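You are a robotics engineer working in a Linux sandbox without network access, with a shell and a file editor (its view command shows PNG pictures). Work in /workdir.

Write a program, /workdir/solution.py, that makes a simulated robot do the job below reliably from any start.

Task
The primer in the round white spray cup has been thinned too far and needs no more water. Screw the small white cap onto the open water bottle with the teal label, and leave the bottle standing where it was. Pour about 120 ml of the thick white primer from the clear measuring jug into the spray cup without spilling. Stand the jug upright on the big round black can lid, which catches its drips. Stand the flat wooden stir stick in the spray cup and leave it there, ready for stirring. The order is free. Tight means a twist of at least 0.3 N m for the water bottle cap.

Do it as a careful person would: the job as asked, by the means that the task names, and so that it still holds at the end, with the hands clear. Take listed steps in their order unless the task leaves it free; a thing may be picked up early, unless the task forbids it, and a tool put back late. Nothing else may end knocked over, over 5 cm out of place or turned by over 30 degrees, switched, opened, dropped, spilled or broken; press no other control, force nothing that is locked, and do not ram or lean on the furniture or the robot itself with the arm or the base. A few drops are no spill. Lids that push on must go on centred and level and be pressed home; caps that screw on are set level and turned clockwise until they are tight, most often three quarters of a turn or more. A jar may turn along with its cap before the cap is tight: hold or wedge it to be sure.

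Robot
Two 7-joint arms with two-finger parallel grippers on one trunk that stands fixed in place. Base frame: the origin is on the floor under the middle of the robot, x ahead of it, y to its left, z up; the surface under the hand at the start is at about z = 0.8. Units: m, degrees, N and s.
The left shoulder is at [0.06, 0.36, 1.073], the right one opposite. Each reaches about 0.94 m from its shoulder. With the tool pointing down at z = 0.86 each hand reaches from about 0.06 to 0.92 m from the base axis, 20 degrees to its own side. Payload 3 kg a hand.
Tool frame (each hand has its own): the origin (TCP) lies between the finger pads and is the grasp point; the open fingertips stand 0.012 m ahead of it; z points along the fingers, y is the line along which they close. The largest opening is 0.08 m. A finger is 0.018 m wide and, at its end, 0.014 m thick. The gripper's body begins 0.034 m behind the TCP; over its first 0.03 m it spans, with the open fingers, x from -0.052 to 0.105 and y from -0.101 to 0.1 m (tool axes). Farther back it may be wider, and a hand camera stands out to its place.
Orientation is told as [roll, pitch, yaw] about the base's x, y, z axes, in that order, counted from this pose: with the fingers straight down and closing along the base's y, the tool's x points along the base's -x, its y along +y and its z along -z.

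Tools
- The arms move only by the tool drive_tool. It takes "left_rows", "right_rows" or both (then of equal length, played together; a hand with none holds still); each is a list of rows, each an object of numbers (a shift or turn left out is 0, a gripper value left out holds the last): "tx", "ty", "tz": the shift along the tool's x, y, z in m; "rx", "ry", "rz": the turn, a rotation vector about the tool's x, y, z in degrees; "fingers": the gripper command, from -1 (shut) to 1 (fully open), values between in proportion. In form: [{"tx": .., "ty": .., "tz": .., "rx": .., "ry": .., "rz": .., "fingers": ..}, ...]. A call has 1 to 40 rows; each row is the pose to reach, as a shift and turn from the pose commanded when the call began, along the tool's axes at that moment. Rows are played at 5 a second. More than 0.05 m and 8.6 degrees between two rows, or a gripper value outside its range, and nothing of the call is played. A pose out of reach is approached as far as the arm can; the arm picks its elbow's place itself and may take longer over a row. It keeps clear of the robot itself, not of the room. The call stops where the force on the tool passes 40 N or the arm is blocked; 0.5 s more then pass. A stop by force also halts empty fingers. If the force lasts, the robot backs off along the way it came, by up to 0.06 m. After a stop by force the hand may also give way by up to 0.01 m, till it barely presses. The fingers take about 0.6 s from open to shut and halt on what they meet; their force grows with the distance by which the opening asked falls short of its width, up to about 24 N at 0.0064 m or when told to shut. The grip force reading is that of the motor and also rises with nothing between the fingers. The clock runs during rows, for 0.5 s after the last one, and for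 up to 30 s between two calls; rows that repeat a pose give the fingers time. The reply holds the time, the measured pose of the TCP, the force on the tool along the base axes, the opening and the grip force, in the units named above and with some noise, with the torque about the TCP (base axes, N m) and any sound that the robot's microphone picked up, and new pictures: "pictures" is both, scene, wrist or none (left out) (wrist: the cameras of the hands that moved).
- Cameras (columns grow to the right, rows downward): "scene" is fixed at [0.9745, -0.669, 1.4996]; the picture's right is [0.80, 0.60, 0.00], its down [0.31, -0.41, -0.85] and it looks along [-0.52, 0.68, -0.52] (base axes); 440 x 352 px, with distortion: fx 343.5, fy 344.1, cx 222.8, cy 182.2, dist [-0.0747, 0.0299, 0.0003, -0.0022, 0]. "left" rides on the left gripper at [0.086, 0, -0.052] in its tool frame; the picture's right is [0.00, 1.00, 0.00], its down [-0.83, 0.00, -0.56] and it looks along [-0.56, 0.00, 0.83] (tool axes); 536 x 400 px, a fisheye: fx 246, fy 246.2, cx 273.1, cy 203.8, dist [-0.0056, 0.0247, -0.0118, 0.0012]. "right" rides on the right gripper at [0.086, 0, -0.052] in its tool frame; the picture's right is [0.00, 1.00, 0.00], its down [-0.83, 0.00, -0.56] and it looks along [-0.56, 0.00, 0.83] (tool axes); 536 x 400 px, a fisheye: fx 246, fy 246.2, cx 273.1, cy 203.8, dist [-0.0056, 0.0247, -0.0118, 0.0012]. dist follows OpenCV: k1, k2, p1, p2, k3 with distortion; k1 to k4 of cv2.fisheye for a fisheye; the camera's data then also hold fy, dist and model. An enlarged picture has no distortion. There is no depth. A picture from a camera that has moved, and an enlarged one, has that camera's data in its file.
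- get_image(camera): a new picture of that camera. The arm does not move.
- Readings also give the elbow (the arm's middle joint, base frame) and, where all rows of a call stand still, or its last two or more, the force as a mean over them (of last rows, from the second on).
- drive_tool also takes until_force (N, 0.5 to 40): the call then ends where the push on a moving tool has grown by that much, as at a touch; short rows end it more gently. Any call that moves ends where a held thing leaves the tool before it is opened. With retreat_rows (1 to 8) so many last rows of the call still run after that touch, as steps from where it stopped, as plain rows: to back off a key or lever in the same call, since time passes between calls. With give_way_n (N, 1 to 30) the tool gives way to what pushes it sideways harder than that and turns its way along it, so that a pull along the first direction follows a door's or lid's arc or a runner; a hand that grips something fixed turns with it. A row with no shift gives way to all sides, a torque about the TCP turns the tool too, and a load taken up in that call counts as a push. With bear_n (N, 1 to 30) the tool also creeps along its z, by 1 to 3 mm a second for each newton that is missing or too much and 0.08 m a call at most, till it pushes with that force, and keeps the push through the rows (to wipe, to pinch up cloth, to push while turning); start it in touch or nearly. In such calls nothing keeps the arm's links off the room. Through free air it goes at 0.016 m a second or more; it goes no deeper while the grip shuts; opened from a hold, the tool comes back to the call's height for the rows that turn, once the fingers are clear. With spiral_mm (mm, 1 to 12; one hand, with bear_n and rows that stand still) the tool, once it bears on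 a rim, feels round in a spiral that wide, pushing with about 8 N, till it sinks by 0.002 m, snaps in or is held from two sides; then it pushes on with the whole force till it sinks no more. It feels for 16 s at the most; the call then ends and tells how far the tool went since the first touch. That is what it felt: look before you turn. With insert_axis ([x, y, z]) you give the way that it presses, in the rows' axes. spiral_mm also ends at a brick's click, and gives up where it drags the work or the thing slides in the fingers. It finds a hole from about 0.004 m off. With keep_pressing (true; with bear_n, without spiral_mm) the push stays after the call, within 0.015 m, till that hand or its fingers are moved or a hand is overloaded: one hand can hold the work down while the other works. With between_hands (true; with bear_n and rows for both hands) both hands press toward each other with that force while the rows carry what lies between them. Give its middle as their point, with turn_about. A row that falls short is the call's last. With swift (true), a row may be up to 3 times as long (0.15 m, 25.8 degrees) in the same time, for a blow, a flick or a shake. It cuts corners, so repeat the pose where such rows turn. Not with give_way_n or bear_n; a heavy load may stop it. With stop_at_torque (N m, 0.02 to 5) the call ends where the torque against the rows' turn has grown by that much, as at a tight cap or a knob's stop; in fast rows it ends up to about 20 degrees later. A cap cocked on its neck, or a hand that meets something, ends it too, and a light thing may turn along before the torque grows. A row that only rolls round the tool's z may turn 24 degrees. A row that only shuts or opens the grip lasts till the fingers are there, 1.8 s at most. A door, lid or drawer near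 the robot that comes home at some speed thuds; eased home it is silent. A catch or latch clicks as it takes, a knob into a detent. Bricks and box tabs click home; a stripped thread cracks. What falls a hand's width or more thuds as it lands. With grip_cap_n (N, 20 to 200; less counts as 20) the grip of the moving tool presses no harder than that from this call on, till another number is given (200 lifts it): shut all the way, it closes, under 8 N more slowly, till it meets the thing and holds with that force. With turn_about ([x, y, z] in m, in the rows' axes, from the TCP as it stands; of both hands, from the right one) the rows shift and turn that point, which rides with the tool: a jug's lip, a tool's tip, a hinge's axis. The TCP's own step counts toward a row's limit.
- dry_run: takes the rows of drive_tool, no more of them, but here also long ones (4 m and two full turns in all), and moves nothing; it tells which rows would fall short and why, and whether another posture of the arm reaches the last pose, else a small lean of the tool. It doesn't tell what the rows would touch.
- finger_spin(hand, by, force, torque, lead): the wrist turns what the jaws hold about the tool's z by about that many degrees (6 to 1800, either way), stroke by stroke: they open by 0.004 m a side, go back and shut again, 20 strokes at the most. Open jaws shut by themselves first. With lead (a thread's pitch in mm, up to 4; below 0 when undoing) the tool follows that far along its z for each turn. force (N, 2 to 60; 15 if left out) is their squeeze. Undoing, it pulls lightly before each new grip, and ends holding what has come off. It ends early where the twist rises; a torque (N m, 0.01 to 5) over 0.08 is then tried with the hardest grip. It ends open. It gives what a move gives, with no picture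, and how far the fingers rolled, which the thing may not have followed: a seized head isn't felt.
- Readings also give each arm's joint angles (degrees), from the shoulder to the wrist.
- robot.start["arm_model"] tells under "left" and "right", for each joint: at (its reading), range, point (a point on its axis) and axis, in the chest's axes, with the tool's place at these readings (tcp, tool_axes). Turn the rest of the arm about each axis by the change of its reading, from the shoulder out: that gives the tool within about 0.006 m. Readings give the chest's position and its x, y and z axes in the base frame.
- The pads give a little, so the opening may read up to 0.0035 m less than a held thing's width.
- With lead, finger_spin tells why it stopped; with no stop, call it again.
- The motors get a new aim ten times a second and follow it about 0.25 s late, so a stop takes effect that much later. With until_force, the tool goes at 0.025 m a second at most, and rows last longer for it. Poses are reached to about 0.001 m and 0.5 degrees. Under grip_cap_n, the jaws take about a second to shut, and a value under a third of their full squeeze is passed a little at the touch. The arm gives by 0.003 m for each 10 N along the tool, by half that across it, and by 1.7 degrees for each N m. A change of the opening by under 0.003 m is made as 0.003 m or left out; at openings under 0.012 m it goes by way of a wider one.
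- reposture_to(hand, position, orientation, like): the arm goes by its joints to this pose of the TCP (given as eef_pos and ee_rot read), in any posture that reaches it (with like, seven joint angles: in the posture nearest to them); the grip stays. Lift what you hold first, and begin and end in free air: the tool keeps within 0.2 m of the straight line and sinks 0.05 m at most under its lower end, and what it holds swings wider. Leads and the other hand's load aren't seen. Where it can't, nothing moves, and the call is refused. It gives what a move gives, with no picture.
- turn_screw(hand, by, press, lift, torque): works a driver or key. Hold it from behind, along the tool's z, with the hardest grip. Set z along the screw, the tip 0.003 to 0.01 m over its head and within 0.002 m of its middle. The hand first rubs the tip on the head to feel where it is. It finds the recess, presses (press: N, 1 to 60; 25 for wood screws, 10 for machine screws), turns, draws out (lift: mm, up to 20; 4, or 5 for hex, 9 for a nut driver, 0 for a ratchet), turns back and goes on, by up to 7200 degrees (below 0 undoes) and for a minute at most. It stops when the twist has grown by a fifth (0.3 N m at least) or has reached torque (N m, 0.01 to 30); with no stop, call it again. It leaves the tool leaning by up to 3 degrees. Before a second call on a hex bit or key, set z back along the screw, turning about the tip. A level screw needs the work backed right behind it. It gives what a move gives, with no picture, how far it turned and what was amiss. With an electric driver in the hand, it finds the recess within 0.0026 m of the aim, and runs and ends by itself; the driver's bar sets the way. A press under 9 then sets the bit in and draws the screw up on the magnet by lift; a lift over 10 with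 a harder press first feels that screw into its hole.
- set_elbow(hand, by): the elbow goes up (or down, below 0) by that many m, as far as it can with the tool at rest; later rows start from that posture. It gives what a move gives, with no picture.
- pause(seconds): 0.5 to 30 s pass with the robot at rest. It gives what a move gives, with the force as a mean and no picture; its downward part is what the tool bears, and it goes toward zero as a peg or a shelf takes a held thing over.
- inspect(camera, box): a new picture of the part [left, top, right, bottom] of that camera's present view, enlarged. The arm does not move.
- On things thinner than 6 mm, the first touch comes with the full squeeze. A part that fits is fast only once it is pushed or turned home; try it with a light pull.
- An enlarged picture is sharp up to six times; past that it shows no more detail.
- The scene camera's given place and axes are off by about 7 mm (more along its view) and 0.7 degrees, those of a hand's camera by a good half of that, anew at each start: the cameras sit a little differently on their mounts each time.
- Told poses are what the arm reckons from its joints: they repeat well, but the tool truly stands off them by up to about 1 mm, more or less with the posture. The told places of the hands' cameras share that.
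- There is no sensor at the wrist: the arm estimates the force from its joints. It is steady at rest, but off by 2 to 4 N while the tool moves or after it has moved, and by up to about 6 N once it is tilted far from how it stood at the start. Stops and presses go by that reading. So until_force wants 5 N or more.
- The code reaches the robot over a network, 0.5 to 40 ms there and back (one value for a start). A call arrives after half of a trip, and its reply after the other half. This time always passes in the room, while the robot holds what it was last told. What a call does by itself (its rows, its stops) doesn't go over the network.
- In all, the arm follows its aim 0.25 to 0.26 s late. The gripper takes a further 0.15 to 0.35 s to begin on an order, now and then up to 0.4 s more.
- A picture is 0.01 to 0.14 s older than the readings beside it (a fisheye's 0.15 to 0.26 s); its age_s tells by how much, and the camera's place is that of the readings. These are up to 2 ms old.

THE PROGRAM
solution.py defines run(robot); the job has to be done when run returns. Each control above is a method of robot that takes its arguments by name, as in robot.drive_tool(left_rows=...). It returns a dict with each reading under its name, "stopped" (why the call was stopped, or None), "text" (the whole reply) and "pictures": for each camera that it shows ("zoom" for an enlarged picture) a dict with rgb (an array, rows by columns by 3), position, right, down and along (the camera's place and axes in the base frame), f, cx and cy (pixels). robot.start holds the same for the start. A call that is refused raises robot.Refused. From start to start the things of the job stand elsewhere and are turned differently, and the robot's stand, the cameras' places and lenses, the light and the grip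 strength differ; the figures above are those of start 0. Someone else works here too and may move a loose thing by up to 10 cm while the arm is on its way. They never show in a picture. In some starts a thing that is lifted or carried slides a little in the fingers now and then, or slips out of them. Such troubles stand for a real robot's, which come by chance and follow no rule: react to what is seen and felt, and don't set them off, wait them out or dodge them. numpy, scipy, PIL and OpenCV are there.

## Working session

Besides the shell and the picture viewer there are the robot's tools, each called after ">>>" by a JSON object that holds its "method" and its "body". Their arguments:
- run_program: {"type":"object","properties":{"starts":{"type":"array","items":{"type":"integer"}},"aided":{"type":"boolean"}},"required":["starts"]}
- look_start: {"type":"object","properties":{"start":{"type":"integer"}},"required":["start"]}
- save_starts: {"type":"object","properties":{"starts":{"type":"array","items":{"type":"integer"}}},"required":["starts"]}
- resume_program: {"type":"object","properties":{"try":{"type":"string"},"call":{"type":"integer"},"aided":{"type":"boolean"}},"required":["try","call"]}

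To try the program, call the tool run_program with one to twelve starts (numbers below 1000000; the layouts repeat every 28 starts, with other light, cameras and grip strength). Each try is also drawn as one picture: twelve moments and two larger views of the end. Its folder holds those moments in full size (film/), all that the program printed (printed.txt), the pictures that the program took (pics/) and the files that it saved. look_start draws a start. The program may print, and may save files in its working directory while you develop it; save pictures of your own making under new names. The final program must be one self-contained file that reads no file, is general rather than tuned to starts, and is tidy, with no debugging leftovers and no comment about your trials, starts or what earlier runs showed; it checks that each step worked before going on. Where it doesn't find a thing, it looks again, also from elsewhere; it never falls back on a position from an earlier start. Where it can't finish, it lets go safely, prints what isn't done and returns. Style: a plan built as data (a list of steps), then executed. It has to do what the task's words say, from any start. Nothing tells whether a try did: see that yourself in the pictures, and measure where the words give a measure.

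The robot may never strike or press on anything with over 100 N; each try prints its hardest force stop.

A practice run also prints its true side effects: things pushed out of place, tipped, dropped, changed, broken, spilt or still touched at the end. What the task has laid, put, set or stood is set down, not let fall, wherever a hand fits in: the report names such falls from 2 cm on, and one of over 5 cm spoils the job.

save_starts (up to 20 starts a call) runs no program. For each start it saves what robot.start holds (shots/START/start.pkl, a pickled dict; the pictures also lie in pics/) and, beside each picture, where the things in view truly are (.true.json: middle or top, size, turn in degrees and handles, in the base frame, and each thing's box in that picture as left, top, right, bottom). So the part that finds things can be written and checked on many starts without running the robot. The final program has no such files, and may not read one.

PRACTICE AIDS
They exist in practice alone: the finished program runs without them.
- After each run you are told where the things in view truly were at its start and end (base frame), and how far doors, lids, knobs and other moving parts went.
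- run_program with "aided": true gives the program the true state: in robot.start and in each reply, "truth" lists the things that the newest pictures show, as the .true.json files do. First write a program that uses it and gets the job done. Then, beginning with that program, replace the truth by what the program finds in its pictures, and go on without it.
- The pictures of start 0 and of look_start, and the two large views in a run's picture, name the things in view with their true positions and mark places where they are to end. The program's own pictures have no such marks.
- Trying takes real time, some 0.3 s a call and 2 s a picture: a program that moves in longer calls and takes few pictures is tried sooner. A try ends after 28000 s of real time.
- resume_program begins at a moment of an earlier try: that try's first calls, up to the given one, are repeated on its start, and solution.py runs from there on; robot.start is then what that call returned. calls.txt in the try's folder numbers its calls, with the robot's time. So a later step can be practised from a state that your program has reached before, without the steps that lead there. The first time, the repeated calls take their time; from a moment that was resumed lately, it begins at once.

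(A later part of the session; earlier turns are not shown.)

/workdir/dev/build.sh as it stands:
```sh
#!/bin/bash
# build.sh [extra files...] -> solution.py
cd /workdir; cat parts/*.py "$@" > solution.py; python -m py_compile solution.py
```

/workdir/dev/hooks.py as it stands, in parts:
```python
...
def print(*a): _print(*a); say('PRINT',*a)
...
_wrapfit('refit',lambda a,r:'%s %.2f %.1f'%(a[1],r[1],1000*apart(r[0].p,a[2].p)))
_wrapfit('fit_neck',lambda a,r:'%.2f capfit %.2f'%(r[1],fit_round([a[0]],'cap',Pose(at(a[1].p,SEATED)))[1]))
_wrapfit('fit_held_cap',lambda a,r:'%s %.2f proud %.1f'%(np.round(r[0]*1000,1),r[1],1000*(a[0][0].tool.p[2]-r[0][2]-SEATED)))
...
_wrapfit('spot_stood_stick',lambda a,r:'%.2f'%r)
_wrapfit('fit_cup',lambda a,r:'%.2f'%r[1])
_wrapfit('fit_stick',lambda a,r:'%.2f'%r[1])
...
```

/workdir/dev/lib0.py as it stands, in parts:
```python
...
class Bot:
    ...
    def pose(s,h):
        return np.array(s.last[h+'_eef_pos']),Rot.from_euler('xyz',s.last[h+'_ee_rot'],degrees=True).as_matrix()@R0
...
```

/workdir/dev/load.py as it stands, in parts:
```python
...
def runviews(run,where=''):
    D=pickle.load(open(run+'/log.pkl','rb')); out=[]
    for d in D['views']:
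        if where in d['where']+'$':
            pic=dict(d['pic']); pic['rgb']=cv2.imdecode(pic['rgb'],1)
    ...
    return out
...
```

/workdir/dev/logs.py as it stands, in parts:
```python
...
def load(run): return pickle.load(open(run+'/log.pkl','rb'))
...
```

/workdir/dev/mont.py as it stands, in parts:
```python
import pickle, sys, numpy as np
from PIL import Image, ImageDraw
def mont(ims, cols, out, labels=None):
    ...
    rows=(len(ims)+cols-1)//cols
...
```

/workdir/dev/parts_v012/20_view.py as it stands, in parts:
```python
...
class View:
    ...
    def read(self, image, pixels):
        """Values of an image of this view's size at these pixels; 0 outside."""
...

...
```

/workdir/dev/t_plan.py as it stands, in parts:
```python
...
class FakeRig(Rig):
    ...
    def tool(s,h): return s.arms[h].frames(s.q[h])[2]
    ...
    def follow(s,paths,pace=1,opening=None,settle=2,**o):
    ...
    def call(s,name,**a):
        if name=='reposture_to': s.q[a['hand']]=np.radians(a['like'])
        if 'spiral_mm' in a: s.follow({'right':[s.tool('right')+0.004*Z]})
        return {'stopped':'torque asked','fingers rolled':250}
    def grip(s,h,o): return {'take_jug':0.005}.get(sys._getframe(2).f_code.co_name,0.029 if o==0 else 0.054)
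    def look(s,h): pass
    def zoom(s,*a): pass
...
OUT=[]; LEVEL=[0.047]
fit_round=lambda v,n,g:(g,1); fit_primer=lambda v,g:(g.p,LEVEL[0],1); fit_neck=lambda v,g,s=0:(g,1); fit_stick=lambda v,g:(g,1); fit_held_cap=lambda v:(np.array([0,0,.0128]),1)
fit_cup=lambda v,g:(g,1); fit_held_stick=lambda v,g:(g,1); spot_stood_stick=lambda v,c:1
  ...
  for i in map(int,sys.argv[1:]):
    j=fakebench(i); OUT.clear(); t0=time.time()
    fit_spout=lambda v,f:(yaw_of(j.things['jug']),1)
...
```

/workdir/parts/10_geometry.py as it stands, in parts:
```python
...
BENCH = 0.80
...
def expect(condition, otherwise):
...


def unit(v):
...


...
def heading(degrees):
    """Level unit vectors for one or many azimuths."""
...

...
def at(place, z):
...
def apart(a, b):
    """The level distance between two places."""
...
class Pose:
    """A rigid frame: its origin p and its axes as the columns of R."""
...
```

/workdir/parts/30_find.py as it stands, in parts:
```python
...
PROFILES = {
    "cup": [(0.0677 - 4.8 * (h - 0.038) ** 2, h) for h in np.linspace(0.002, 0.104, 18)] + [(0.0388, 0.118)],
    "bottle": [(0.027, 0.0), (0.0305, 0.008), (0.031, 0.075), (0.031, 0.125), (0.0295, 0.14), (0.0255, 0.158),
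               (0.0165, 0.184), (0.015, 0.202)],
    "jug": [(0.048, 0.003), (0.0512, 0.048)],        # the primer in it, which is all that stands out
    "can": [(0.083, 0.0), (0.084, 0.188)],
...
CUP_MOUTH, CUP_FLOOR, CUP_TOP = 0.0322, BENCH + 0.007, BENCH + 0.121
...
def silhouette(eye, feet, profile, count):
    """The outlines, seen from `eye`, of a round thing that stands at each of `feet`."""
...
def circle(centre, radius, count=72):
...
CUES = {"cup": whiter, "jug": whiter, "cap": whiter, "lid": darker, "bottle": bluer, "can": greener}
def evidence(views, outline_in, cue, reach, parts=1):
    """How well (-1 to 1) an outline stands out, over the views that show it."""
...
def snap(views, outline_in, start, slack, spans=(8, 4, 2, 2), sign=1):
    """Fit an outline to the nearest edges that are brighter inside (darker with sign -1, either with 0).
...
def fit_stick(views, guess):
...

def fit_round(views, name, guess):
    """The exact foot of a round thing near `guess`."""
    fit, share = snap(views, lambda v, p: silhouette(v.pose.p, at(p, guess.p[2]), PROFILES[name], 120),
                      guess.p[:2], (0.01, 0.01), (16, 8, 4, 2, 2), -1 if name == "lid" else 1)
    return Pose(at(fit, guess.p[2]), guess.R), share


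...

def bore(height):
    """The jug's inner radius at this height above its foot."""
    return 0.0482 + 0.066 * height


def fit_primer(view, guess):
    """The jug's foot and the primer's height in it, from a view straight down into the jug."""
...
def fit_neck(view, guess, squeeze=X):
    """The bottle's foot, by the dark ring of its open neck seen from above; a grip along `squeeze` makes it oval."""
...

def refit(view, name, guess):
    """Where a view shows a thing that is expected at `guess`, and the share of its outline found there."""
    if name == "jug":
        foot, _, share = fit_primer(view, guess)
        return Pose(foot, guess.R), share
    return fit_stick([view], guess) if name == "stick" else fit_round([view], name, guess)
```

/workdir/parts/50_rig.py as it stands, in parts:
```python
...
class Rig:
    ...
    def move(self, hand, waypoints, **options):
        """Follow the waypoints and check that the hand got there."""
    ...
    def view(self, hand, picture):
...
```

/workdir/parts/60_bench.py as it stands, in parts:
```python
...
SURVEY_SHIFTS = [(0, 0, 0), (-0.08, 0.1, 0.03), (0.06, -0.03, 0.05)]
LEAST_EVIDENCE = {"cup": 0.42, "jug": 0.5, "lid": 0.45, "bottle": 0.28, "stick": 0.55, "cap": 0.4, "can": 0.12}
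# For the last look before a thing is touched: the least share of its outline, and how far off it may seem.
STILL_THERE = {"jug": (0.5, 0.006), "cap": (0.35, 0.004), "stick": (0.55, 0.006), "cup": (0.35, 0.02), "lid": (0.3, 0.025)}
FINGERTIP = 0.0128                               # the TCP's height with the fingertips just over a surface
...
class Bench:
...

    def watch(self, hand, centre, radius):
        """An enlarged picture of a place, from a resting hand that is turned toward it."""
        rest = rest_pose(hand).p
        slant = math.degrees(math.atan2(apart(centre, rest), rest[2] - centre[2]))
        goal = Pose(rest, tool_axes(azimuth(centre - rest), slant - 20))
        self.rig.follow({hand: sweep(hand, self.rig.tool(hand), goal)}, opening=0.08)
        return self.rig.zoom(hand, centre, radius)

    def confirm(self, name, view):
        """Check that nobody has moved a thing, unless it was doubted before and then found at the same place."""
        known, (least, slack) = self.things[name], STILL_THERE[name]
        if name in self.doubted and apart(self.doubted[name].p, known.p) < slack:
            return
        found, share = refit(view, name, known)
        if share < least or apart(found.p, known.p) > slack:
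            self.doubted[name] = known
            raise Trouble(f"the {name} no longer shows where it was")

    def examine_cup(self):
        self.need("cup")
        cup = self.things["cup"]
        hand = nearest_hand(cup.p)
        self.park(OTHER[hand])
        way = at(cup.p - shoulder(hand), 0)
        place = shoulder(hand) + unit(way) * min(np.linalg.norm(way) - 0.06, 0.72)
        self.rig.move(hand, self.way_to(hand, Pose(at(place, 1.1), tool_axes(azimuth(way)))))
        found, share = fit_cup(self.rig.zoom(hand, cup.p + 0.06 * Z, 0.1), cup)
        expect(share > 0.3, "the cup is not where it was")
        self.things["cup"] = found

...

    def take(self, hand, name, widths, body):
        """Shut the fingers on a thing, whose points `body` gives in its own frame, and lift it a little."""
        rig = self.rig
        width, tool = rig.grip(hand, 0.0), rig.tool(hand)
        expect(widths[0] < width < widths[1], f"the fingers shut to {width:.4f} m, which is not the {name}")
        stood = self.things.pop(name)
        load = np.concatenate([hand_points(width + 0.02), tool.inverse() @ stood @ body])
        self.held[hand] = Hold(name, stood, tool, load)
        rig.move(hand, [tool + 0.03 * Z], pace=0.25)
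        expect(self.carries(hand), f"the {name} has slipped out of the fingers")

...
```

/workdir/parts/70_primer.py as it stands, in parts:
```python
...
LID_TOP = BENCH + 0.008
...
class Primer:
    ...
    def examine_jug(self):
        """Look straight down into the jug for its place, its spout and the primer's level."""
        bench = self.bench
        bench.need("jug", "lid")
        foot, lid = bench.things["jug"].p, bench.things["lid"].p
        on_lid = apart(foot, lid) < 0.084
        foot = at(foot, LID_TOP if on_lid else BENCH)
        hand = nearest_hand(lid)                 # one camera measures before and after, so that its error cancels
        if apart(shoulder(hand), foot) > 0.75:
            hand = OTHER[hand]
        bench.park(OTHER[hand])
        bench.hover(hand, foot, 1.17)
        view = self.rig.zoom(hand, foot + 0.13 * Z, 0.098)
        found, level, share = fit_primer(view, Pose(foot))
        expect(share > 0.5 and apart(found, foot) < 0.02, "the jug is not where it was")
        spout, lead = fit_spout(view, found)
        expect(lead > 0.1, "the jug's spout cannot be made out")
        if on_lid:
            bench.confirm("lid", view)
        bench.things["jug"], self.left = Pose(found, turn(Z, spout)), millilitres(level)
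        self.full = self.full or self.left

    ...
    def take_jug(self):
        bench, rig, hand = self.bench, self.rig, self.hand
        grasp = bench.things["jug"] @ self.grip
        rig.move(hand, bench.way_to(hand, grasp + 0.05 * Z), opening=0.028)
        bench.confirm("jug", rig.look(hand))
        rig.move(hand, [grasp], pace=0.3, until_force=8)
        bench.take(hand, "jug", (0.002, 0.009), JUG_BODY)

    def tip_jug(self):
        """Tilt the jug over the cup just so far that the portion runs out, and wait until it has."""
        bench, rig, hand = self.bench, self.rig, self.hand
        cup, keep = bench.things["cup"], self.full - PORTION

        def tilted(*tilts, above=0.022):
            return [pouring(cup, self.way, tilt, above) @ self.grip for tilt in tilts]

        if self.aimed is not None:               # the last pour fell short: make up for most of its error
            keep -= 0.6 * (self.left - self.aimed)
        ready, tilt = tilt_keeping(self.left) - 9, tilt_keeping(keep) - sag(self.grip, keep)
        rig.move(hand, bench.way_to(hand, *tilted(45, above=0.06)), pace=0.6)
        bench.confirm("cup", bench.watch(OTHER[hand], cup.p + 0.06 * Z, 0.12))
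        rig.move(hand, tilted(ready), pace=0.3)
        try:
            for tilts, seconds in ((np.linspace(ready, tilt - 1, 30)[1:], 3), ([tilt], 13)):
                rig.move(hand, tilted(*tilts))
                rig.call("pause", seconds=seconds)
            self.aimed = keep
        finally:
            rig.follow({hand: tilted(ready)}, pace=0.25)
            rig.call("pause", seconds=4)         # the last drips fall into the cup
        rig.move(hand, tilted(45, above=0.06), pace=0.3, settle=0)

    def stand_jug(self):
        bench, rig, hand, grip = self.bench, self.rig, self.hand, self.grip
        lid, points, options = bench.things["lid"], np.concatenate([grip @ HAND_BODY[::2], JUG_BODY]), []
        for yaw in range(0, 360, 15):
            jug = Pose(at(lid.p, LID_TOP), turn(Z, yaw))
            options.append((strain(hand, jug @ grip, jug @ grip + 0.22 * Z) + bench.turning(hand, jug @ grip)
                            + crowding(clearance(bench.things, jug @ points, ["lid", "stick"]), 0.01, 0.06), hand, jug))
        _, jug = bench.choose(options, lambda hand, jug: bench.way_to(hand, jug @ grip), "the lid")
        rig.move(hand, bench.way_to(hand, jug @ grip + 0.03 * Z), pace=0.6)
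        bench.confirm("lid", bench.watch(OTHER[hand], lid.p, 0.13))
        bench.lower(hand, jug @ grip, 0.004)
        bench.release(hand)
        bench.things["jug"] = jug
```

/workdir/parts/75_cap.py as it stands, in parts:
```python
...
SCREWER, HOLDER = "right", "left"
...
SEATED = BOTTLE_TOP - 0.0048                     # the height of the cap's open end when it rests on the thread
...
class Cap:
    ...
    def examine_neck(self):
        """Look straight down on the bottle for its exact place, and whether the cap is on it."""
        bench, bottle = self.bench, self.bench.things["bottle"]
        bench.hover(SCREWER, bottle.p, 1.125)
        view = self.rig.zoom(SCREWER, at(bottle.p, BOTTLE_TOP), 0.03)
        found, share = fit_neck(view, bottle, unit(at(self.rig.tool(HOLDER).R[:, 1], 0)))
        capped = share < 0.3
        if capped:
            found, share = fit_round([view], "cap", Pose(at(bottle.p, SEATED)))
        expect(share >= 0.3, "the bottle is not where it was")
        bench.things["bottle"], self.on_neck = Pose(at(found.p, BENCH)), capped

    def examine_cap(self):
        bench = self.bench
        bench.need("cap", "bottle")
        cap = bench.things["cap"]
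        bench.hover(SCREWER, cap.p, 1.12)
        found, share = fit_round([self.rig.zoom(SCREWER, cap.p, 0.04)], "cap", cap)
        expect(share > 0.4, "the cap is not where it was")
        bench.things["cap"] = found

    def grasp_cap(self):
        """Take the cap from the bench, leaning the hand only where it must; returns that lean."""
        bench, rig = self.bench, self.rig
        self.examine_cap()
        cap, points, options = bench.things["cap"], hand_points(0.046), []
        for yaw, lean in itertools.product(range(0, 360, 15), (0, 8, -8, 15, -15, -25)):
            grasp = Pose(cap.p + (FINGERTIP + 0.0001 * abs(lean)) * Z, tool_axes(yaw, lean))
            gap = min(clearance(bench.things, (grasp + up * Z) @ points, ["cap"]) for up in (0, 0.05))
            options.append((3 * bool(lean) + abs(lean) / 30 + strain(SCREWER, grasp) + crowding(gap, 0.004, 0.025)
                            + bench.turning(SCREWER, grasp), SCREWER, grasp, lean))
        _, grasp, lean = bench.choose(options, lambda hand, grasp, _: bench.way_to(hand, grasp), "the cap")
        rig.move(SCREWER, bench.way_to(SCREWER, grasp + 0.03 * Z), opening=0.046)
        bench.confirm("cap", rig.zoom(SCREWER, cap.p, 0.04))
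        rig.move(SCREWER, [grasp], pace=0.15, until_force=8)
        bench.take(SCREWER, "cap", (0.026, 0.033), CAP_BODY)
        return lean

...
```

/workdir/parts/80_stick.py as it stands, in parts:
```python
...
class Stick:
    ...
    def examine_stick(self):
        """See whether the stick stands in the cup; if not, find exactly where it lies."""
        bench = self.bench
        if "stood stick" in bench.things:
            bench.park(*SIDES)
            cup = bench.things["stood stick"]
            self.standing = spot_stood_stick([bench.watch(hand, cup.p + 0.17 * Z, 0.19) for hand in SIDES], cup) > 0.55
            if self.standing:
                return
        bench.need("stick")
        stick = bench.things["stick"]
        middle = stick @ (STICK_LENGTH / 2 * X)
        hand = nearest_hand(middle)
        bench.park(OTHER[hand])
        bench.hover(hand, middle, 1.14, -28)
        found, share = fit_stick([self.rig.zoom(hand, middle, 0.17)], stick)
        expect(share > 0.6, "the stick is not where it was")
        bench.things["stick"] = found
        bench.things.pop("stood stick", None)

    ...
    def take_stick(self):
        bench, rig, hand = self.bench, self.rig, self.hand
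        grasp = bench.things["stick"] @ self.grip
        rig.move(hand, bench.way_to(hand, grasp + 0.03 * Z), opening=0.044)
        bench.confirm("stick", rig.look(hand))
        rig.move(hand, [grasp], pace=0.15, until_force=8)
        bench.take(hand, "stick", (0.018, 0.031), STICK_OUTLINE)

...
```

```bash
cd /workdir; python - <<'E'
import re
def sub(f,a,b):
    s=open(f).read(); assert s.count(a)==1,(f,a,s.count(a)); open(f,'w').write(s.replace(a,b))
f='parts/30_find.py'
s=open(f).read()
i=s.index('def fit_round'); j=s.index('def bore')
s=s[:i]+'''def standing(name, base):
    """The outline of a round thing whose foot is at this height, for `snap` to shift."""
    return lambda view, place: silhouette(view.pose.p, at(place, base), PROFILES[name], 120)


def fit_round(view, name, guess):
    """The exact foot of a round thing near `guess`, and the evidence for it there."""
    outline = standing(name, guess.p[2])
    fit, _ = snap([view], outline, guess.p[:2], (0.01, 0.01), (16, 8, 4, 2, 2), -1 if name == "lid" else 1)
    return Pose(at(fit, guess.p[2])), evidence([view], lambda v: outline(v, fit), CUES[name], view.focal[0] / 125)


def fit_cup(view, guess):
    """The cup's foot, by its outline and then by its mouth, and the evidence for it."""
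    cup, strength = fit_round(view, "cup", guess)
    fit, _ = snap([view], lambda v, p: circle(at(p, CUP_TOP), CUP_MOUTH, 120), cup.p[:2], (0.002, 0.002), (8, 4, 3, 2), -1)
    return Pose(at(fit, BENCH)), strength


'''+s[j:]
i=s.index('def refit')
s=s[:i]+'''def refit(view, name, guess):
    """Where a view shows a thing that is expected at `guess`, and how clearly."""
    if name == "jug":
        foot, _, share = fit_primer(view, guess)
        return Pose(foot), share
    if name == "cup":                            # from the side, its shaded body may be darker than the cloth behind it
        place, share = snap([view], standing(name, BENCH), guess.p[:2], (0.01, 0.01), (6, 4, 2, 2), 0)
        return Pose(at(place, BENCH)), share
    return fit_stick([view], guess) if name == "stick" else fit_round(view, name, guess)
'''
open(f,'w').write(s)
E
cat > dev/t_b.py <<'E'
exec(open('/workdir/dev/load.py').read())
import collections
R=collections.defaultdict(list)
for run in sorted(glob.glob('runs/01[23]_start*')):
    for v in runviews(run):
        if v.model: continue
        w=v.where.split('/')[-1]
        if (w=='examine_jug' and apart(v.things['jug'].p,v.things['lid'].p)<0.05) or 'stand_jug' in v.where:
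            g=v.things['lid']; f,s=fit_round(v,'lid',g)
            ng=[(fit_round(v,'lid',g+d*heading(a)),g+d*heading(a)) for a in range(0,360,60) for d in (0.035,0.06)]
            R[w].append((s,1000*apart(f.p,g.p),max([x[1] for x,q in ng if apart(x[0].p,q.p)<0.02]+[0])))
for k,r in R.items():
    r=np.array(r); print(k,len(r),'min',r.min(0).round(2),'med',np.median(r,0).round(2),'max',r.max(0).round(2), np.sort(r[:,0]).round(2)[:6])
E
python dev/t_b.py 2>&1 | cut -c1-260
```

```text
examine_jug 18 min [0.28 0.54 0.06] med [0.4  2.47 0.13] max [0.43 6.8  0.21] [0.28 0.3  0.35 0.36 0.37 0.38]
watch 2 min [0.46 4.33 0.1 ] med [0.53 5.   0.24] max [0.6  5.67 0.38] [0.46 0.6 ]
```

```bash
cd /workdir; python - <<'E'
def sub(f,a,b):
    f='parts/'+f if not f.startswith('dev') else f
    s=open(f).read(); assert s.count(a)==1,(f,a,s.count(a)); open(f,'w').write(s.replace(a,b))
sub('60_bench.py','"lid": 0.45, "bottle"','"lid": 0.35, "bottle"')
sub('60_bench.py','''# For the last look before a thing is touched: the least share of its outline, and how far off it may seem.
STILL_THERE = {"jug": (0.5, 0.006), "cap": (0.35, 0.004), "stick": (0.55, 0.006), "cup": (0.35, 0.02), "lid": (0.3, 0.025)}''',
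'''# For the last look before a thing is touched: how clearly it has to show, and how far off it may seem.
STILL_THERE = {"jug": (0.5, 0.006), "cap": (0.45, 0.004), "stick": (0.55, 0.006), "cup": (0.48, 0.02), "lid": (0.35, 0.02)}''')
sub('60_bench.py','''    def watch(self, hand, centre, radius):''','''    def watch(self, hand, centre):''')
sub('60_bench.py','''        return self.rig.zoom(hand, centre, radius)

    def confirm''','''        return self.rig.zoom(hand, centre, 0.33 * np.linalg.norm(centre - rest))

    def confirm''')
sub('60_bench.py','''        found, share = refit(view, name, known)
        if share < least or''','''        found, strength = refit(view, name, known)
        if strength < least or''')
sub('60_bench.py','''        found, share = fit_cup(self.rig.zoom(hand, cup.p + 0.06 * Z, 0.1), cup)
        expect(share > 0.3, ''','''        found, strength = fit_cup(self.rig.zoom(hand, cup.p + 0.06 * Z, 0.1), cup)
        expect(strength > 0.45, ''')
sub('60_bench.py','''    def take(self, hand, name, widths, body):
        """Shut the fingers on a thing, whose points `body` gives in its own frame, and lift it a little."""
        rig = self.rig
''','''    def take(self, hand, name, grasp, widths, body):
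        """Go down to a thing, whose points `body` gives in its own frame, shut the fingers and lift it a little."""
        rig = self.rig
        rig.move(hand, [grasp + 0.004 * Z], pace=0.15, until_force=8)
        rig.follow({hand: [grasp]}, pace=0.035, until_force=8)
''')
sub('70_primer.py','''        on_lid = apart(foot, lid) < 0.084
        foot = at(foot, LID_TOP if on_lid else BENCH)
''','''        foot = at(foot, LID_TOP if apart(foot, lid) < 0.084 else BENCH)
''')
sub('70_primer.py','''        if on_lid:
            bench.confirm("lid", view)
''','')
sub('70_primer.py','''        rig.move(hand, [grasp], pace=0.3, until_force=8)
        bench.take(hand, "jug", (''','''        bench.take(hand, "jug", grasp, (''')
sub('70_primer.py','cup.p + 0.06 * Z, 0.12))','cup.p + 0.06 * Z))')
sub('70_primer.py','lid.p, 0.13))','lid.p))')
sub('75_cap.py','''        found, share = fit_neck(view, bottle, unit(at(self.rig.tool(HOLDER).R[:, 1], 0)))
        capped = share < 0.3
        if capped:
            found, share = fit_round([view], "cap", Pose(at(bottle.p, SEATED)))
        expect(share >= 0.3, "the bottle is not where it was")
        bench.things["bottle"], self.on_neck = Pose(at(found.p, BENCH)), capped
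''','''        found, strength = fit_round(view, "cap", Pose(at(bottle.p, SEATED)))
        self.on_neck = strength > 0.6
        if not self.on_neck:
            found, share = fit_neck(view, bottle, unit(at(self.rig.tool(HOLDER).R[:, 1], 0)))
            expect(share > 0.35, "the bottle is not where it was")
        bench.things["bottle"] = Pose(at(found.p, BENCH))
''')
sub('75_cap.py','''        found, share = fit_round([self.rig.zoom(SCREWER, cap.p, 0.04)], "cap", cap)
        expect(share > 0.4, ''','''        found, strength = fit_round(self.rig.zoom(SCREWER, cap.p, 0.04), "cap", cap)
        expect(strength > 0.5, ''')
sub('75_cap.py','''        rig.move(SCREWER, [grasp], pace=0.15, until_force=8)
        bench.take(SCREWER, "cap", (''','''        bench.take(SCREWER, "cap", grasp, (''')
sub('80_stick.py','''        rig.move(hand, [grasp], pace=0.15, until_force=8)
        bench.take(hand, "stick", (''','''        bench.take(hand, "stick", grasp, (''')
sub('80_stick.py','cup.p + 0.17 * Z, 0.19)','cup.p + 0.17 * Z)')
sub('80_stick.py','cup.p + 0.06 * Z, 0.12))','cup.p + 0.06 * Z))')
sub('dev/hooks.py',"""'%.2f capfit %.2f'%(r[1],fit_round([a[0]],'cap',Pose(at(a[1].p,SEATED)))[1]))""","""'%.2f'%r[1])""")
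sub('dev/t_plan.py',"fit_round=lambda v,n,g:(g,1);","fit_round=lambda v,n,g:(g,0 if g.p[2]>0.9 and not CAPPED else 1); CAPPED=[]; refit=lambda v,n,g:(g,1);")
sub('dev/t_plan.py',"        if 'spiral_mm' in a:","        if name=='finger_spin': CAPPED.append(1)\n        if 'spiral_mm' in a:")
sub('dev/t_plan.py',"OUT.clear(); t0","OUT.clear(); CAPPED.clear(); t0")
E
sed -i "s/{'take_jug':0.005}/{'take_jug':0.005}/" dev/t_plan.py
python dev/t_plan.py 3 26 2>&1 | tail -5 | cut -c1-250
cat > dev/t_b.py <<'E'
exec(open('/workdir/dev/load.py').read())
o=[]
for run in sorted(glob.glob('runs/01[23]_start*')):
    for v in runviews(run,'examine_cap$')[:1]:
        if v.model: continue
        for a in (0,180):
            o.append(fit_neck(v,Pose(at(v.pose.p+0.012*heading(a),BENCH)))[1])
print(np.sort(o).round(2))
E
python dev/t_b.py
```

```text
3 pour[l] 0.5+0.0 | the lid[l] 0.0+0.0 | the cap[r] 0.1+0.0 |  bottle[l] 0.5+0.2 | e stick[l] 0.4+0.0 a0.242 s-1 3s
26 pour[r] 1.1+0.0 | the lid[r] 0.3+0.0 | the cap[r] 0.1+0.0 |  bottle[l] 0.5+0.0 | e stick[r] 0.4+0.1 a0.285 s1 3s
[0.   0.03 0.03 0.03 0.03 0.03 0.03 0.03 0.04 0.04 0.04 0.04 0.04 0.04 0.05 0.05 0.05 0.05 0.05 0.06 0.06 0.06 0.07 0.07 0.08 0.09 0.09 0.21]
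```

```bash
cd /workdir; for r in runs/01[123]_start*; do echo -n "${r#runs/} "; for t in jug cap stick; do echo -n "| $t "; grep "inhand $t" $r/log.txt | sed 's/.*\[//; s/\].*//' | awk '{if(NR==1){a=$1;b=$2;c=$3}; d=sqrt(($1-a)^2+($2-b)^2+($3-c)^2); if(d>m)m=d; l=d} END{printf "%d n%d last %d ",m,NR,l}'; done; grep -o "poured [0-9]*" $r/log.txt | tail -1; echo; done | grep -v '^$'
```

```text
011_start0 | jug 0 n0 last 0 | cap 0 n0 last 0 | stick 0 n0 last 0 
011_start1 | jug 0 n0 last 0 | cap 0 n0 last 0 | stick 0 n0 last 0 
011_start14 | jug 0 n0 last 0 | cap 0 n0 last 0 | stick 0 n0 last 0 
011_start2 | jug 0 n0 last 0 | cap 0 n0 last 0 | stick 0 n0 last 0 
011_start21 | jug 0 n0 last 0 | cap 0 n0 last 0 | stick 0 n0 last 0 
011_start9 | jug 0 n0 last 0 | cap 0 n0 last 0 | stick 0 n0 last 0 
012_start12 | jug 3 n12 last 2 | cap 2 n8 last 2 | stick 8 n7 last 6 poured 138
012_start13 | jug 2 n13 last 1 | cap 1 n9 last 0 | stick 27 n7 last 27 poured 128
012_start15 | jug 1 n13 last 0 | cap 5 n14 last 4 | stick 0 n0 last 0 poured 119
012_start16 | jug 3 n26 last 0 | cap 5 n14 last 5 | stick 6 n7 last 6 poured 118
012_start17 | jug 17 n12 last 16 | cap 5 n14 last 4 | stick 28 n7 last 28 poured 134
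012_start18 | jug 1 n12 last 1 | cap 1 n8 last 1 | stick 14 n7 last 14 poured 121
012_start19 | jug 1 n12 last 0 | cap 6 n22 last 4 | stick 27 n7 last 27 poured 134
012_start20 | jug 1 n12 last 1 | cap 3 n14 last 3 | stick 14 n7 last 14 poured 123
012_start22 | jug 3 n13 last 3 | cap 1 n8 last 1 | stick 3 n7 last 1 poured 142
012_start23 | jug 8 n12 last 8 | cap 6 n8 last 6 | stick 91 n12 last 86 poured 126
012_start24 | jug 1 n13 last 1 | cap 0 n6 last 0 | stick 48 n7 last 46 poured 127
012_start25 | jug 5 n12 last 5 | cap 3 n14 last 1 | stick 52 n7 last 52 poured 110
013_start26 | jug 5 n16 last 5 | cap 1 n11 last 1 | stick 29 n26 last 6 poured 111
013_start27 | jug 6 n15 last 4 | cap 1 n11 last 1 | stick 4 n10 last 3 poured 123
```

```bash
cd /workdir; dev/build.sh dev/hooks.py
```

```text
(no output)
```

```bash
cd /workdir; for n in 012_start17 012_start23 013_start27; do echo $n; grep -B1 "inhand jug" runs/$n/log.txt | grep -v '^--' | awk '/inhand/{print prev, $0; next}{prev=$1" "$3}' | cut -c1-80; done
```

```text
012_start17
19 take_jug   inhand jug [ -7 -39  52] t1
21 tip_jug   inhand jug [ -7 -39  52] t45
25 tip_jug   inhand jug [ -7 -39  52] t53
26 tip_jug   inhand jug [ -7 -39  51] t67
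32 tip_jug   inhand jug [ -7 -39  52] t53
34 tip_jug   inhand jug [ -7 -39  52] t45
36 stand_jug   inhand jug [ -7 -39  51] t0
39 stand_jug/lower   inhand jug [ -7 -39  51] t0
40 stand_jug/release   inhand jug [ -6 -38  69] t0
41 stand_jug/release   inhand jug [ -6 -38  67] t0
42 stand_jug/release   inhand jug [ -5 -37  68] t0
43 stand_jug/release   inhand jug [ -5 -37  68] t0
012_start23
19 take_jug   inhand jug [ 6 38 56] t2
21 tip_jug   inhand jug [ 6 40 58] t45
25 tip_jug   inhand jug [ 6 40 59] t52
26 tip_jug   inhand jug [ 7 40 58] t67
32 tip_jug   inhand jug [ 7 40 60] t52
34 tip_jug   inhand jug [ 9 40 60] t44
36 stand_jug   inhand jug [ 8 40 61] t3
39 stand_jug/lower   inhand jug [ 8 40 61] t3
40 stand_jug/release   inhand jug [12 38 62] t0
41 stand_jug/release   inhand jug [12 38 62] t0
42 stand_jug/release   inhand jug [12 38 62] t0
43 stand_jug/release   inhand jug [12 38 62] t0
013_start27
17 take_jug/take   inhand jug [ 15 -38  57] t1
18 tip_jug   inhand jug [ 16 -39  56] t45
19 tip_jug/watch   inhand jug [ 16 -39  56] t45
21 tip_jug   inhand jug [ 16 -39  57] t55
22 tip_jug   inhand jug [ 16 -39  57] t70
24 tip_jug   inhand jug [ 15 -39  57] t71
26 tip_jug   inhand jug [ 15 -39  57] t55
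28 tip_jug   inhand jug [ 16 -39  57] t45
30 stand_jug   inhand jug [ 17 -37  63] t3
31 stand_jug/watch   inhand jug [ 17 -37  63] t3
33 stand_jug/lower   inhand jug [ 16 -39  61] t0
34 stand_jug/release   inhand jug [ 16 -40  61] t0
35 stand_jug/release   inhand jug [ 16 -40  61] t0
36 stand_jug/release   inhand jug [ 16 -40  61] t0
37 stand_jug/release   inhand jug [ 16 -40  61] t0
```

>>> {"method": "run_program", "body": {"starts": [31,33,34,35,36,38,39,43,45,52,28,30], "aided": true}}

```text
start 31: the program ran to its end; ended at 321 s after 124 calls; force stops 0; side effects: none; picture: runs/014_start31/film.png
truly, at the start (base frame, m): water bottle middle [0.564, -0.047, 0.899], turned 32.0 degrees; measuring jug middle [0.529, 0.119, 0.872], turned 63.0 degrees; spray cup middle [0.766, 0.215, 0.86], turned 98.0 degrees; primer can lid middle [0.53, 0.33, 0.804], turned -90.0 degrees; stir stick middle [0.402, -0.195, 0.802], turned 92.0 degrees; water bottle cap middle [0.52, -0.2, 0.805], turned -90.0 degrees
truly, at the end (base frame, m): water bottle middle [0.564, -0.046, 0.899], turned 37.0 degrees; measuring jug middle [0.543, 0.343, 0.881], turned 30.0 degrees; spray cup middle [0.768, 0.217, 0.86], turned 98.0 degrees; primer can lid middle [0.53, 0.33, 0.804], turned -90.0 degrees; stir stick middle [0.792, 0.235, 0.957], turned -144.0 degrees
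truly, parts that move: primer can bail turns from 127 (shut) to 0 (open) degrees: 127 at the start, 127 to 127 on the way, 127 at the end
done: pour about 120 ml of primer into the spray cup
done: stand the jug on the can lid
done: screw the cap onto the water bottle
done: stand the stir stick in the spray cup
calls 124 clock 320.8 real 2130

start 33: the program ran to its end; ended at 615 s after 262 calls; force stops 0; side effects: water bottle/cap on the floor; picture: runs/014_start33/film.png
truly, at the start (base frame, m): water bottle middle [0.336, -0.233, 0.899], turned 45.0 degrees; measuring jug middle [0.364, -0.03, 0.872], turned 81.0 degrees; spray cup middle [0.611, -0.016, 0.86], turned -76.0 degrees; primer can lid middle [0.38, 0.18, 0.804], turned -90.0 degrees; stir stick middle [0.225, -0.115, 0.802], turned 90.0 degrees; water bottle cap middle [0.37, -0.35, 0.805], turned -90.0 degrees
truly, at the end (base frame, m): water bottle middle [0.336, -0.233, 0.899], turned 45.0 degrees; measuring jug middle [0.395, 0.184, 0.881], turned 16.0 degrees; spray cup middle [0.612, -0.016, 0.86], turned -78.0 degrees; primer can lid middle [0.38, 0.18, 0.804], turned -90.0 degrees; stir stick middle [0.63, 0.01, 0.957], turned -125.0 degrees; gun battery latch middle [0.546, 0.67, 1.032], turned to -0.0 degrees (shut 0.0, open 45.0); gun battery middle [0.606, 0.664, 1.031], turned -6.0 degrees; spray gun middle [0.676, 0.657, 0.911], turned -6.0 degrees
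truly, parts that move: gun battery latch turns from 0 (shut) to 45 (open) degrees: -0 at the start, -0 to -0 on the way, -0 at the end; spray gun flow knob turns from 0 (shut) to 180 (open) degrees: 90 at the start, 90 to 90 on the way, 90 at the end
screw the cap onto the water bottle: the right hand ended 0.069 m and 72 degrees off its goal: None
screw the cap onto the water bottle: the right hand ended 0.068 m and 70 degrees off its goal: None
screw the cap onto the water bottle: no hand finds a way to look down on its work
screw the cap onto the water bottle: the cap is not where it was
screw the cap onto the water bottle: the cap is not where it was
done: pour about 120 ml of primer into the spray cup
done: stand the jug on the can lid
NOT DONE: screw the cap onto the water bottle
done: stand the stir stick in the spray cup
calls 262 clock 614.7 real 2662

start 34: the program ran to its end; ended at 347 s after 129 calls; force stops 0; side effects: none; picture: runs/014_start34/film.png
truly, at the start (base frame, m): water bottle middle [0.513, -0.069, 0.899], turned 124.0 degrees; measuring jug middle [0.51, 0.115, 0.872], turned -90.0 degrees; spray cup middle [0.738, -0.056, 0.86], turned 80.0 degrees; primer can lid middle [0.48, 0.33, 0.804], turned -90.0 degrees; stir stick middle [0.356, 0.082, 0.802], turned -110.0 degrees; water bottle cap middle [0.47, -0.2, 0.805], turned -90.0 degrees
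truly, at the end (base frame, m): water bottle middle [0.514, -0.069, 0.899], turned 121.0 degrees; measuring jug middle [0.49, 0.343, 0.881], turned 46.0 degrees; spray cup middle [0.738, -0.056, 0.86], turned 80.0 degrees; primer can lid middle [0.48, 0.33, 0.804], turned -90.0 degrees; stir stick middle [0.728, -0.086, 0.957], turned 70.0 degrees
truly, parts that move: primer can bail turns from 127 (shut) to 0 (open) degrees: 127 at the start, 127 to 127 on the way, 127 at the end
done: pour about 120 ml of primer into the spray cup
done: stand the jug on the can lid
done: screw the cap onto the water bottle
done: stand the stir stick in the spray cup
calls 129 clock 347.2 real 2367

start 35: the program ran to its end; ended at 987 s after 310 calls; force stops 0; side effects: none; picture: runs/014_start35/film.png
truly, at the start (base frame, m): water bottle middle [0.437, -0.224, 0.899], turned -6.0 degrees; measuring jug middle [0.424, -0.039, 0.872], turned 105.0 degrees; spray cup middle [0.803, -0.111, 0.86], turned -95.0 degrees; primer can lid middle [0.43, 0.23, 0.804], turned -90.0 degrees; stir stick middle [0.306, -0.059, 0.802], turned -90.0 degrees; water bottle cap middle [0.42, -0.3, 0.805], turned -90.0 degrees
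truly, at the end (base frame, m): water bottle middle [0.437, -0.221, 0.899], turned -1.0 degrees; measuring jug middle [0.432, 0.244, 0.881], turned 67.0 degrees; spray cup middle [0.804, -0.111, 0.86], turned -92.0 degrees; primer can lid middle [0.43, 0.23, 0.804], turned -90.0 degrees; stir stick middle [0.83, -0.093, 0.957], turned -146.0 degrees; gun battery latch middle [0.596, 0.72, 1.032], turned to -0.0 degrees (shut 0.0, open 45.0); water bottle cap middle [0.437, -0.221, 0.997], turned 114.0 degrees; gun battery middle [0.656, 0.714, 1.031], turned -6.0 degrees
truly, parts that move: primer can bail turns from 127 (shut) to 0 (open) degrees: 127 at the start, 127 to 127 on the way, 127 at the end; gun battery latch turns from 0 (shut) to 45 (open) degrees: -0 at the start, -0 to -0 on the way, -0 at the end
pour about 120 ml of primer into the spray cup: the lid no longer shows where it was
pour about 120 ml of primer into the spray cup: the jug is nowhere to be seen
pour about 120 ml of primer into the spray cup: the jug is nowhere to be seen
pour about 120 ml of primer into the spray cup: the jug is nowhere to be seen
screw the cap onto the water bottle: the cap is not where it was
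stand the stir stick in the spray cup: the right hand ended 0.591 m and 103 degrees off its goal: stopped in row 4 (right hand): the held thing left the tool; the commanded pose is now the measured one
done: pour about 120 ml of primer into the spray cup
done: stand the jug on the can lid
done: screw the cap onto the water bottle
done: stand the stir stick in the spray cup
calls 310 clock 986.5 real 3283

start 36: the program ran to its end; ended at 327 s after 124 calls; force stops 0; side effects: none; picture: runs/014_start36/film.png
truly, at the start (base frame, m): water bottle middle [0.403, 0.022, 0.899], turned -32.0 degrees; measuring jug middle [0.338, 0.196, 0.872], turned -11.0 degrees; spray cup middle [0.623, -0.135, 0.86], turned -152.0 degrees; primer can lid middle [0.43, 0.38, 0.804], turned -90.0 degrees; stir stick middle [0.278, -0.052, 0.802], turned 84.0 degrees; water bottle cap middle [0.42, -0.15, 0.805], turned -90.0 degrees
truly, at the end (base frame, m): water bottle middle [0.402, 0.022, 0.899], turned -24.0 degrees; measuring jug middle [0.443, 0.39, 0.881], turned -9.0 degrees; spray cup middle [0.622, -0.136, 0.86], turned -154.0 degrees; primer can lid middle [0.43, 0.38, 0.804], turned -90.0 degrees; stir stick middle [0.653, -0.14, 0.957], turned 172.0 degrees
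truly, parts that move: primer can bail turns from 127 (shut) to 0 (open) degrees: 127 at the start, 127 to 127 on the way, 127 at the end
done: pour about 120 ml of primer into the spray cup
done: stand the jug on the can lid
done: screw the cap onto the water bottle
done: stand the stir stick in the spray cup
calls 124 clock 326.7 real 2227

start 38: the program ran to its end; ended at 320 s after 124 calls; force stops 0; side effects: none; picture: runs/014_start38/film.png
truly, at the start (base frame, m): water bottle middle [0.442, -0.102, 0.899], turned 21.0 degrees; measuring jug middle [0.413, 0.066, 0.872], turned -91.0 degrees; spray cup middle [0.657, 0.197, 0.86], turned 23.0 degrees; primer can lid middle [0.43, 0.33, 0.804], turned -90.0 degrees; stir stick middle [0.32, 0.0, 0.802], turned -90.0 degrees; water bottle cap middle [0.42, -0.2, 0.805], turned -90.0 degrees
truly, at the end (base frame, m): water bottle middle [0.44, -0.102, 0.899], turned 24.0 degrees; measuring jug middle [0.436, 0.318, 0.881], turned -58.0 degrees; spray cup middle [0.657, 0.197, 0.86], turned 23.0 degrees; primer can lid middle [0.43, 0.33, 0.804], turned -90.0 degrees; stir stick middle [0.686, 0.206, 0.957], turned -164.0 degrees; gun battery latch middle [0.596, 0.82, 1.032], turned to -0.0 degrees (shut 0.0, open 45.0)
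truly, parts that move: gun battery latch turns from 0 (shut) to 45 (open) degrees: -0 at the start, -0 to -0 on the way, -0 at the end
done: pour about 120 ml of primer into the spray cup
done: stand the jug on the can lid
done: screw the cap onto the water bottle
done: stand the stir stick in the spray cup
calls 124 clock 319.5 real 2020

start 39: the program ran to its end; ended at 422 s after 164 calls; force stops 0; side effects: none; picture: runs/014_start39/film.png
truly, at the start (base frame, m): water bottle middle [0.391, -0.22, 0.899], turned 104.0 degrees; measuring jug middle [0.375, -0.061, 0.872], turned -66.0 degrees; spray cup middle [0.704, -0.363, 0.86], turned 55.0 degrees; primer can lid middle [0.38, 0.18, 0.804], turned -90.0 degrees; stir stick middle [0.27, -0.15, 0.802], turned -90.0 degrees; water bottle cap middle [0.37, -0.35, 0.805], turned -90.0 degrees
truly, at the end (base frame, m): water bottle middle [0.389, -0.218, 0.899], turned 105.0 degrees; measuring jug middle [0.391, 0.171, 0.881], turned -47.0 degrees; spray cup middle [0.703, -0.363, 0.86], turned 56.0 degrees; primer can lid middle [0.38, 0.18, 0.804], turned -90.0 degrees; stir stick middle [0.73, -0.346, 0.957], turned -153.0 degrees; gun battery latch middle [0.546, 0.67, 1.032], turned to -0.0 degrees (shut 0.0, open 45.0); gun battery middle [0.606, 0.664, 1.031], turned -6.0 degrees; water bottle cap middle [0.389, -0.218, 0.997], turned 127.0 degrees; spray gun middle [0.676, 0.657, 0.911], turned -6.0 degrees
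truly, parts that move: primer can bail turns from 127 (shut) to 0 (open) degrees: 127 at the start, 127 to 127 on the way, 127 at the end; gun battery latch turns from 0 (shut) to 45 (open) degrees: -0 at the start, -0 to -0 on the way, -0 at the end
done: pour about 120 ml of primer into the spray cup
done: stand the jug on the can lid
done: screw the cap onto the water bottle
done: stand the stir stick in the spray cup
calls 164 clock 422.1 real 2801

start 43: the program ran to its end; ended at 436 s after 170 calls; force stops 0; side effects: none; picture: runs/014_start43/film.png
truly, at the start (base frame, m): water bottle middle [0.367, -0.234, 0.899], turned 145.0 degrees; measuring jug middle [0.47, -0.003, 0.872], turned -106.0 degrees; spray cup middle [0.752, -0.111, 0.86], turned 142.0 degrees; primer can lid middle [0.48, 0.33, 0.804], turned -90.0 degrees; stir stick middle [0.37, 0.0, 0.802], turned -90.0 degrees; water bottle cap middle [0.47, -0.2, 0.805], turned -90.0 degrees
truly, at the end (base frame, m): water bottle middle [0.367, -0.233, 0.899], turned 142.0 degrees; measuring jug middle [0.467, 0.34, 0.881], turned 143.0 degrees; spray cup middle [0.758, -0.113, 0.86], turned 141.0 degrees; primer can lid middle [0.48, 0.33, 0.804], turned -90.0 degrees; stir stick middle [0.787, -0.114, 0.957], turned 178.0 degrees; water bottle cap middle [0.367, -0.233, 0.997], turned 78.0 degrees
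truly, parts that move: primer can bail turns from 127 (shut) to 0 (open) degrees: 127 at the start, 127 to 127 on the way, 127 at the end
pour about 120 ml of primer into the spray cup: the right hand ended 0.168 m and 72 degrees off its goal: stopped in row 40 (right hand): the held thing left the tool; the commanded pose is now the measured one
done: pour about 120 ml of primer into the spray cup
done: stand the jug on the can lid
done: screw the cap onto the water bottle
done: stand the stir stick in the spray cup
calls 170 clock 436.1 real 2692

start 45: the program ran to its end; ended at 456 s after 193 calls; force stops 0; side effects: none; picture: runs/014_start45/film.png
truly, at the start (base frame, m): water bottle middle [0.338, -0.131, 0.899], turned -163.0 degrees; measuring jug middle [0.41, 0.115, 0.872], turned -90.0 degrees; spray cup middle [0.64, 0.207, 0.86], turned -167.0 degrees; primer can lid middle [0.38, 0.33, 0.804], turned -90.0 degrees; stir stick middle [0.245, 0.035, 0.802], turned 87.0 degrees
truly, at the end (base frame, m): water bottle middle [0.338, -0.131, 0.899], turned -163.0 degrees; measuring jug middle [0.388, 0.317, 0.881], turned -61.0 degrees; spray cup middle [0.64, 0.212, 0.86], turned -166.0 degrees; primer can lid middle [0.38, 0.33, 0.804], turned -90.0 degrees; stir stick middle [0.67, 0.221, 0.957], turned -163.0 degrees; gun battery latch middle [0.546, 0.82, 1.032], turned to -0.0 degrees (shut 0.0, open 45.0); gun battery middle [0.606, 0.814, 1.031], turned -6.0 degrees
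truly, parts that move: primer can bail turns from 127 (shut) to 0 (open) degrees: 127 at the start, 127 to 127 on the way, 127 at the end; gun battery latch turns from 0 (shut) to 45 (open) degrees: -0 at the start, -0 to -0 on the way, -0 at the end
stand the jug on the can lid: the jug's spout cannot be made out
screw the cap onto the water bottle: no hand finds a way to the cap
screw the cap onto the water bottle: no hand finds a way to the cap
screw the cap onto the water bottle: no hand finds a way to the cap
screw the cap onto the water bottle: no hand finds a way to the cap
screw the cap onto the water bottle: no hand finds a way to the cap
done: pour about 120 ml of primer into the spray cup
done: stand the jug on the can lid
NOT DONE: screw the cap onto the water bottle
done: stand the stir stick in the spray cup
calls 193 clock 456.1 real 2457

start 52: the program ran to its end; ended at 365 s after 142 calls; force stops 0; side effects: none; picture: runs/014_start52/film.png
truly, at the start (base frame, m): water bottle middle [0.338, -0.202, 0.899], turned 15.0 degrees; measuring jug middle [0.425, 0.104, 0.872], turned -66.0 degrees; spray cup middle [0.82, 0.089, 0.86], turned -149.0 degrees; primer can lid middle [0.43, 0.33, 0.804], turned -90.0 degrees; stir stick middle [0.264, -0.05, 0.802], turned -90.0 degrees; water bottle cap middle [0.42, -0.2, 0.805], turned -90.0 degrees
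truly, at the end (base frame, m): water bottle middle [0.339, -0.202, 0.899], turned 11.0 degrees; measuring jug middle [0.445, 0.339, 0.881], turned 15.0 degrees; spray cup middle [0.822, 0.088, 0.86], turned -151.0 degrees; primer can lid middle [0.43, 0.33, 0.804], turned -90.0 degrees; stir stick middle [0.851, 0.096, 0.957], turned -168.0 degrees; water bottle cap middle [0.339, -0.202, 0.997], turned 101.0 degrees
truly, parts that move: primer can bail turns from 127 (shut) to 0 (open) degrees: 127 at the start, 127 to 127 on the way, 127 at the end
done: pour about 120 ml of primer into the spray cup
done: stand the jug on the can lid
done: screw the cap onto the water bottle
done: stand the stir stick in the spray cup
calls 142 clock 364.9 real 2437

start 28: the program ran to its end; ended at 593 s after 208 calls; force stops 0; side effects: none; picture: runs/014_start28/film.png
truly, at the start (base frame, m): water bottle middle [0.386, -0.261, 0.899], turned -81.0 degrees; measuring jug middle [0.475, 0.018, 0.872], turned 87.0 degrees; spray cup middle [0.852, 0.028, 0.86], turned 4.0 degrees; primer can lid middle [0.48, 0.28, 0.804], turned -90.0 degrees; stir stick middle [0.338, 0.05, 0.802], turned -97.0 degrees
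truly, at the end (base frame, m): water bottle middle [0.386, -0.26, 0.899], turned -87.0 degrees; measuring jug middle [0.491, 0.27, 0.881], turned -47.0 degrees; spray cup middle [0.852, 0.029, 0.86], turned 4.0 degrees; primer can lid middle [0.48, 0.28, 0.804], turned -90.0 degrees; stir stick middle [0.884, 0.032, 0.957], turned -174.0 degrees; water bottle cap middle [0.386, -0.26, 0.997], turned 108.0 degrees
truly, parts that move: primer can bail turns from 127 (shut) to 0 (open) degrees: 127 at the start, 127 to 127 on the way, 127 at the end
stand the stir stick in the spray cup: the stick is not where it was
stand the stir stick in the spray cup: the stick is not where it was
done: pour about 120 ml of primer into the spray cup
done: stand the jug on the can lid
done: screw the cap onto the water bottle
done: stand the stir stick in the spray cup
calls 208 clock 593.1 real 2967

start 30: the program ran to its end; ended at 941 s after 395 calls; force stops 2, the hardest at 40 N; side effects: none; picture: runs/014_start30/film.png
truly, at the start (base frame, m): water bottle middle [0.395, -0.177, 0.899], turned 12.0 degrees; measuring jug middle [0.39, 0.029, 0.872], turned -86.0 degrees; spray cup middle [0.858, -0.129, 0.86], turned -121.0 degrees; primer can lid middle [0.38, 0.28, 0.804], turned -90.0 degrees; stir stick middle [0.27, -0.05, 0.802], turned -90.0 degrees; paint can key middle [0.784, 0.221, 0.803], turned -51.0 degrees; primer can middle [0.999, 0.213, 0.894], turned -113.0 degrees
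truly, at the end (base frame, m): water bottle middle [0.393, -0.176, 0.899], turned 14.0 degrees; measuring jug middle [0.391, 0.27, 0.881], turned -28.0 degrees; spray cup middle [0.858, -0.129, 0.86], turned -121.0 degrees; primer can lid middle [0.38, 0.28, 0.804], turned -90.0 degrees; stir stick middle [0.837, -0.151, 0.957], turned 47.0 degrees; gun battery middle [0.606, 0.764, 1.031], turned -6.0 degrees
screw the cap onto the water bottle: there is no room to take the cap level
screw the cap onto the water bottle: the right hand ended 0.068 m and 74 degrees off its goal: None
screw the cap onto the water bottle: the right hand ended 0.066 m and 72 degrees off its goal: None
screw the cap onto the water bottle: the right hand ended 0.069 m and 76 degrees off its goal: None
screw the cap onto the water bottle: reposture_to was refused: it found no way there; nothing moved
stand the stir stick in the spray cup: the stick no longer shows where it was
done: pour about 120 ml of primer into the spray cup
done: stand the jug on the can lid
NOT DONE: screw the cap onto the water bottle
done: stand the stir stick in the spray cup
calls 394 clock 941.3 real 3345
```

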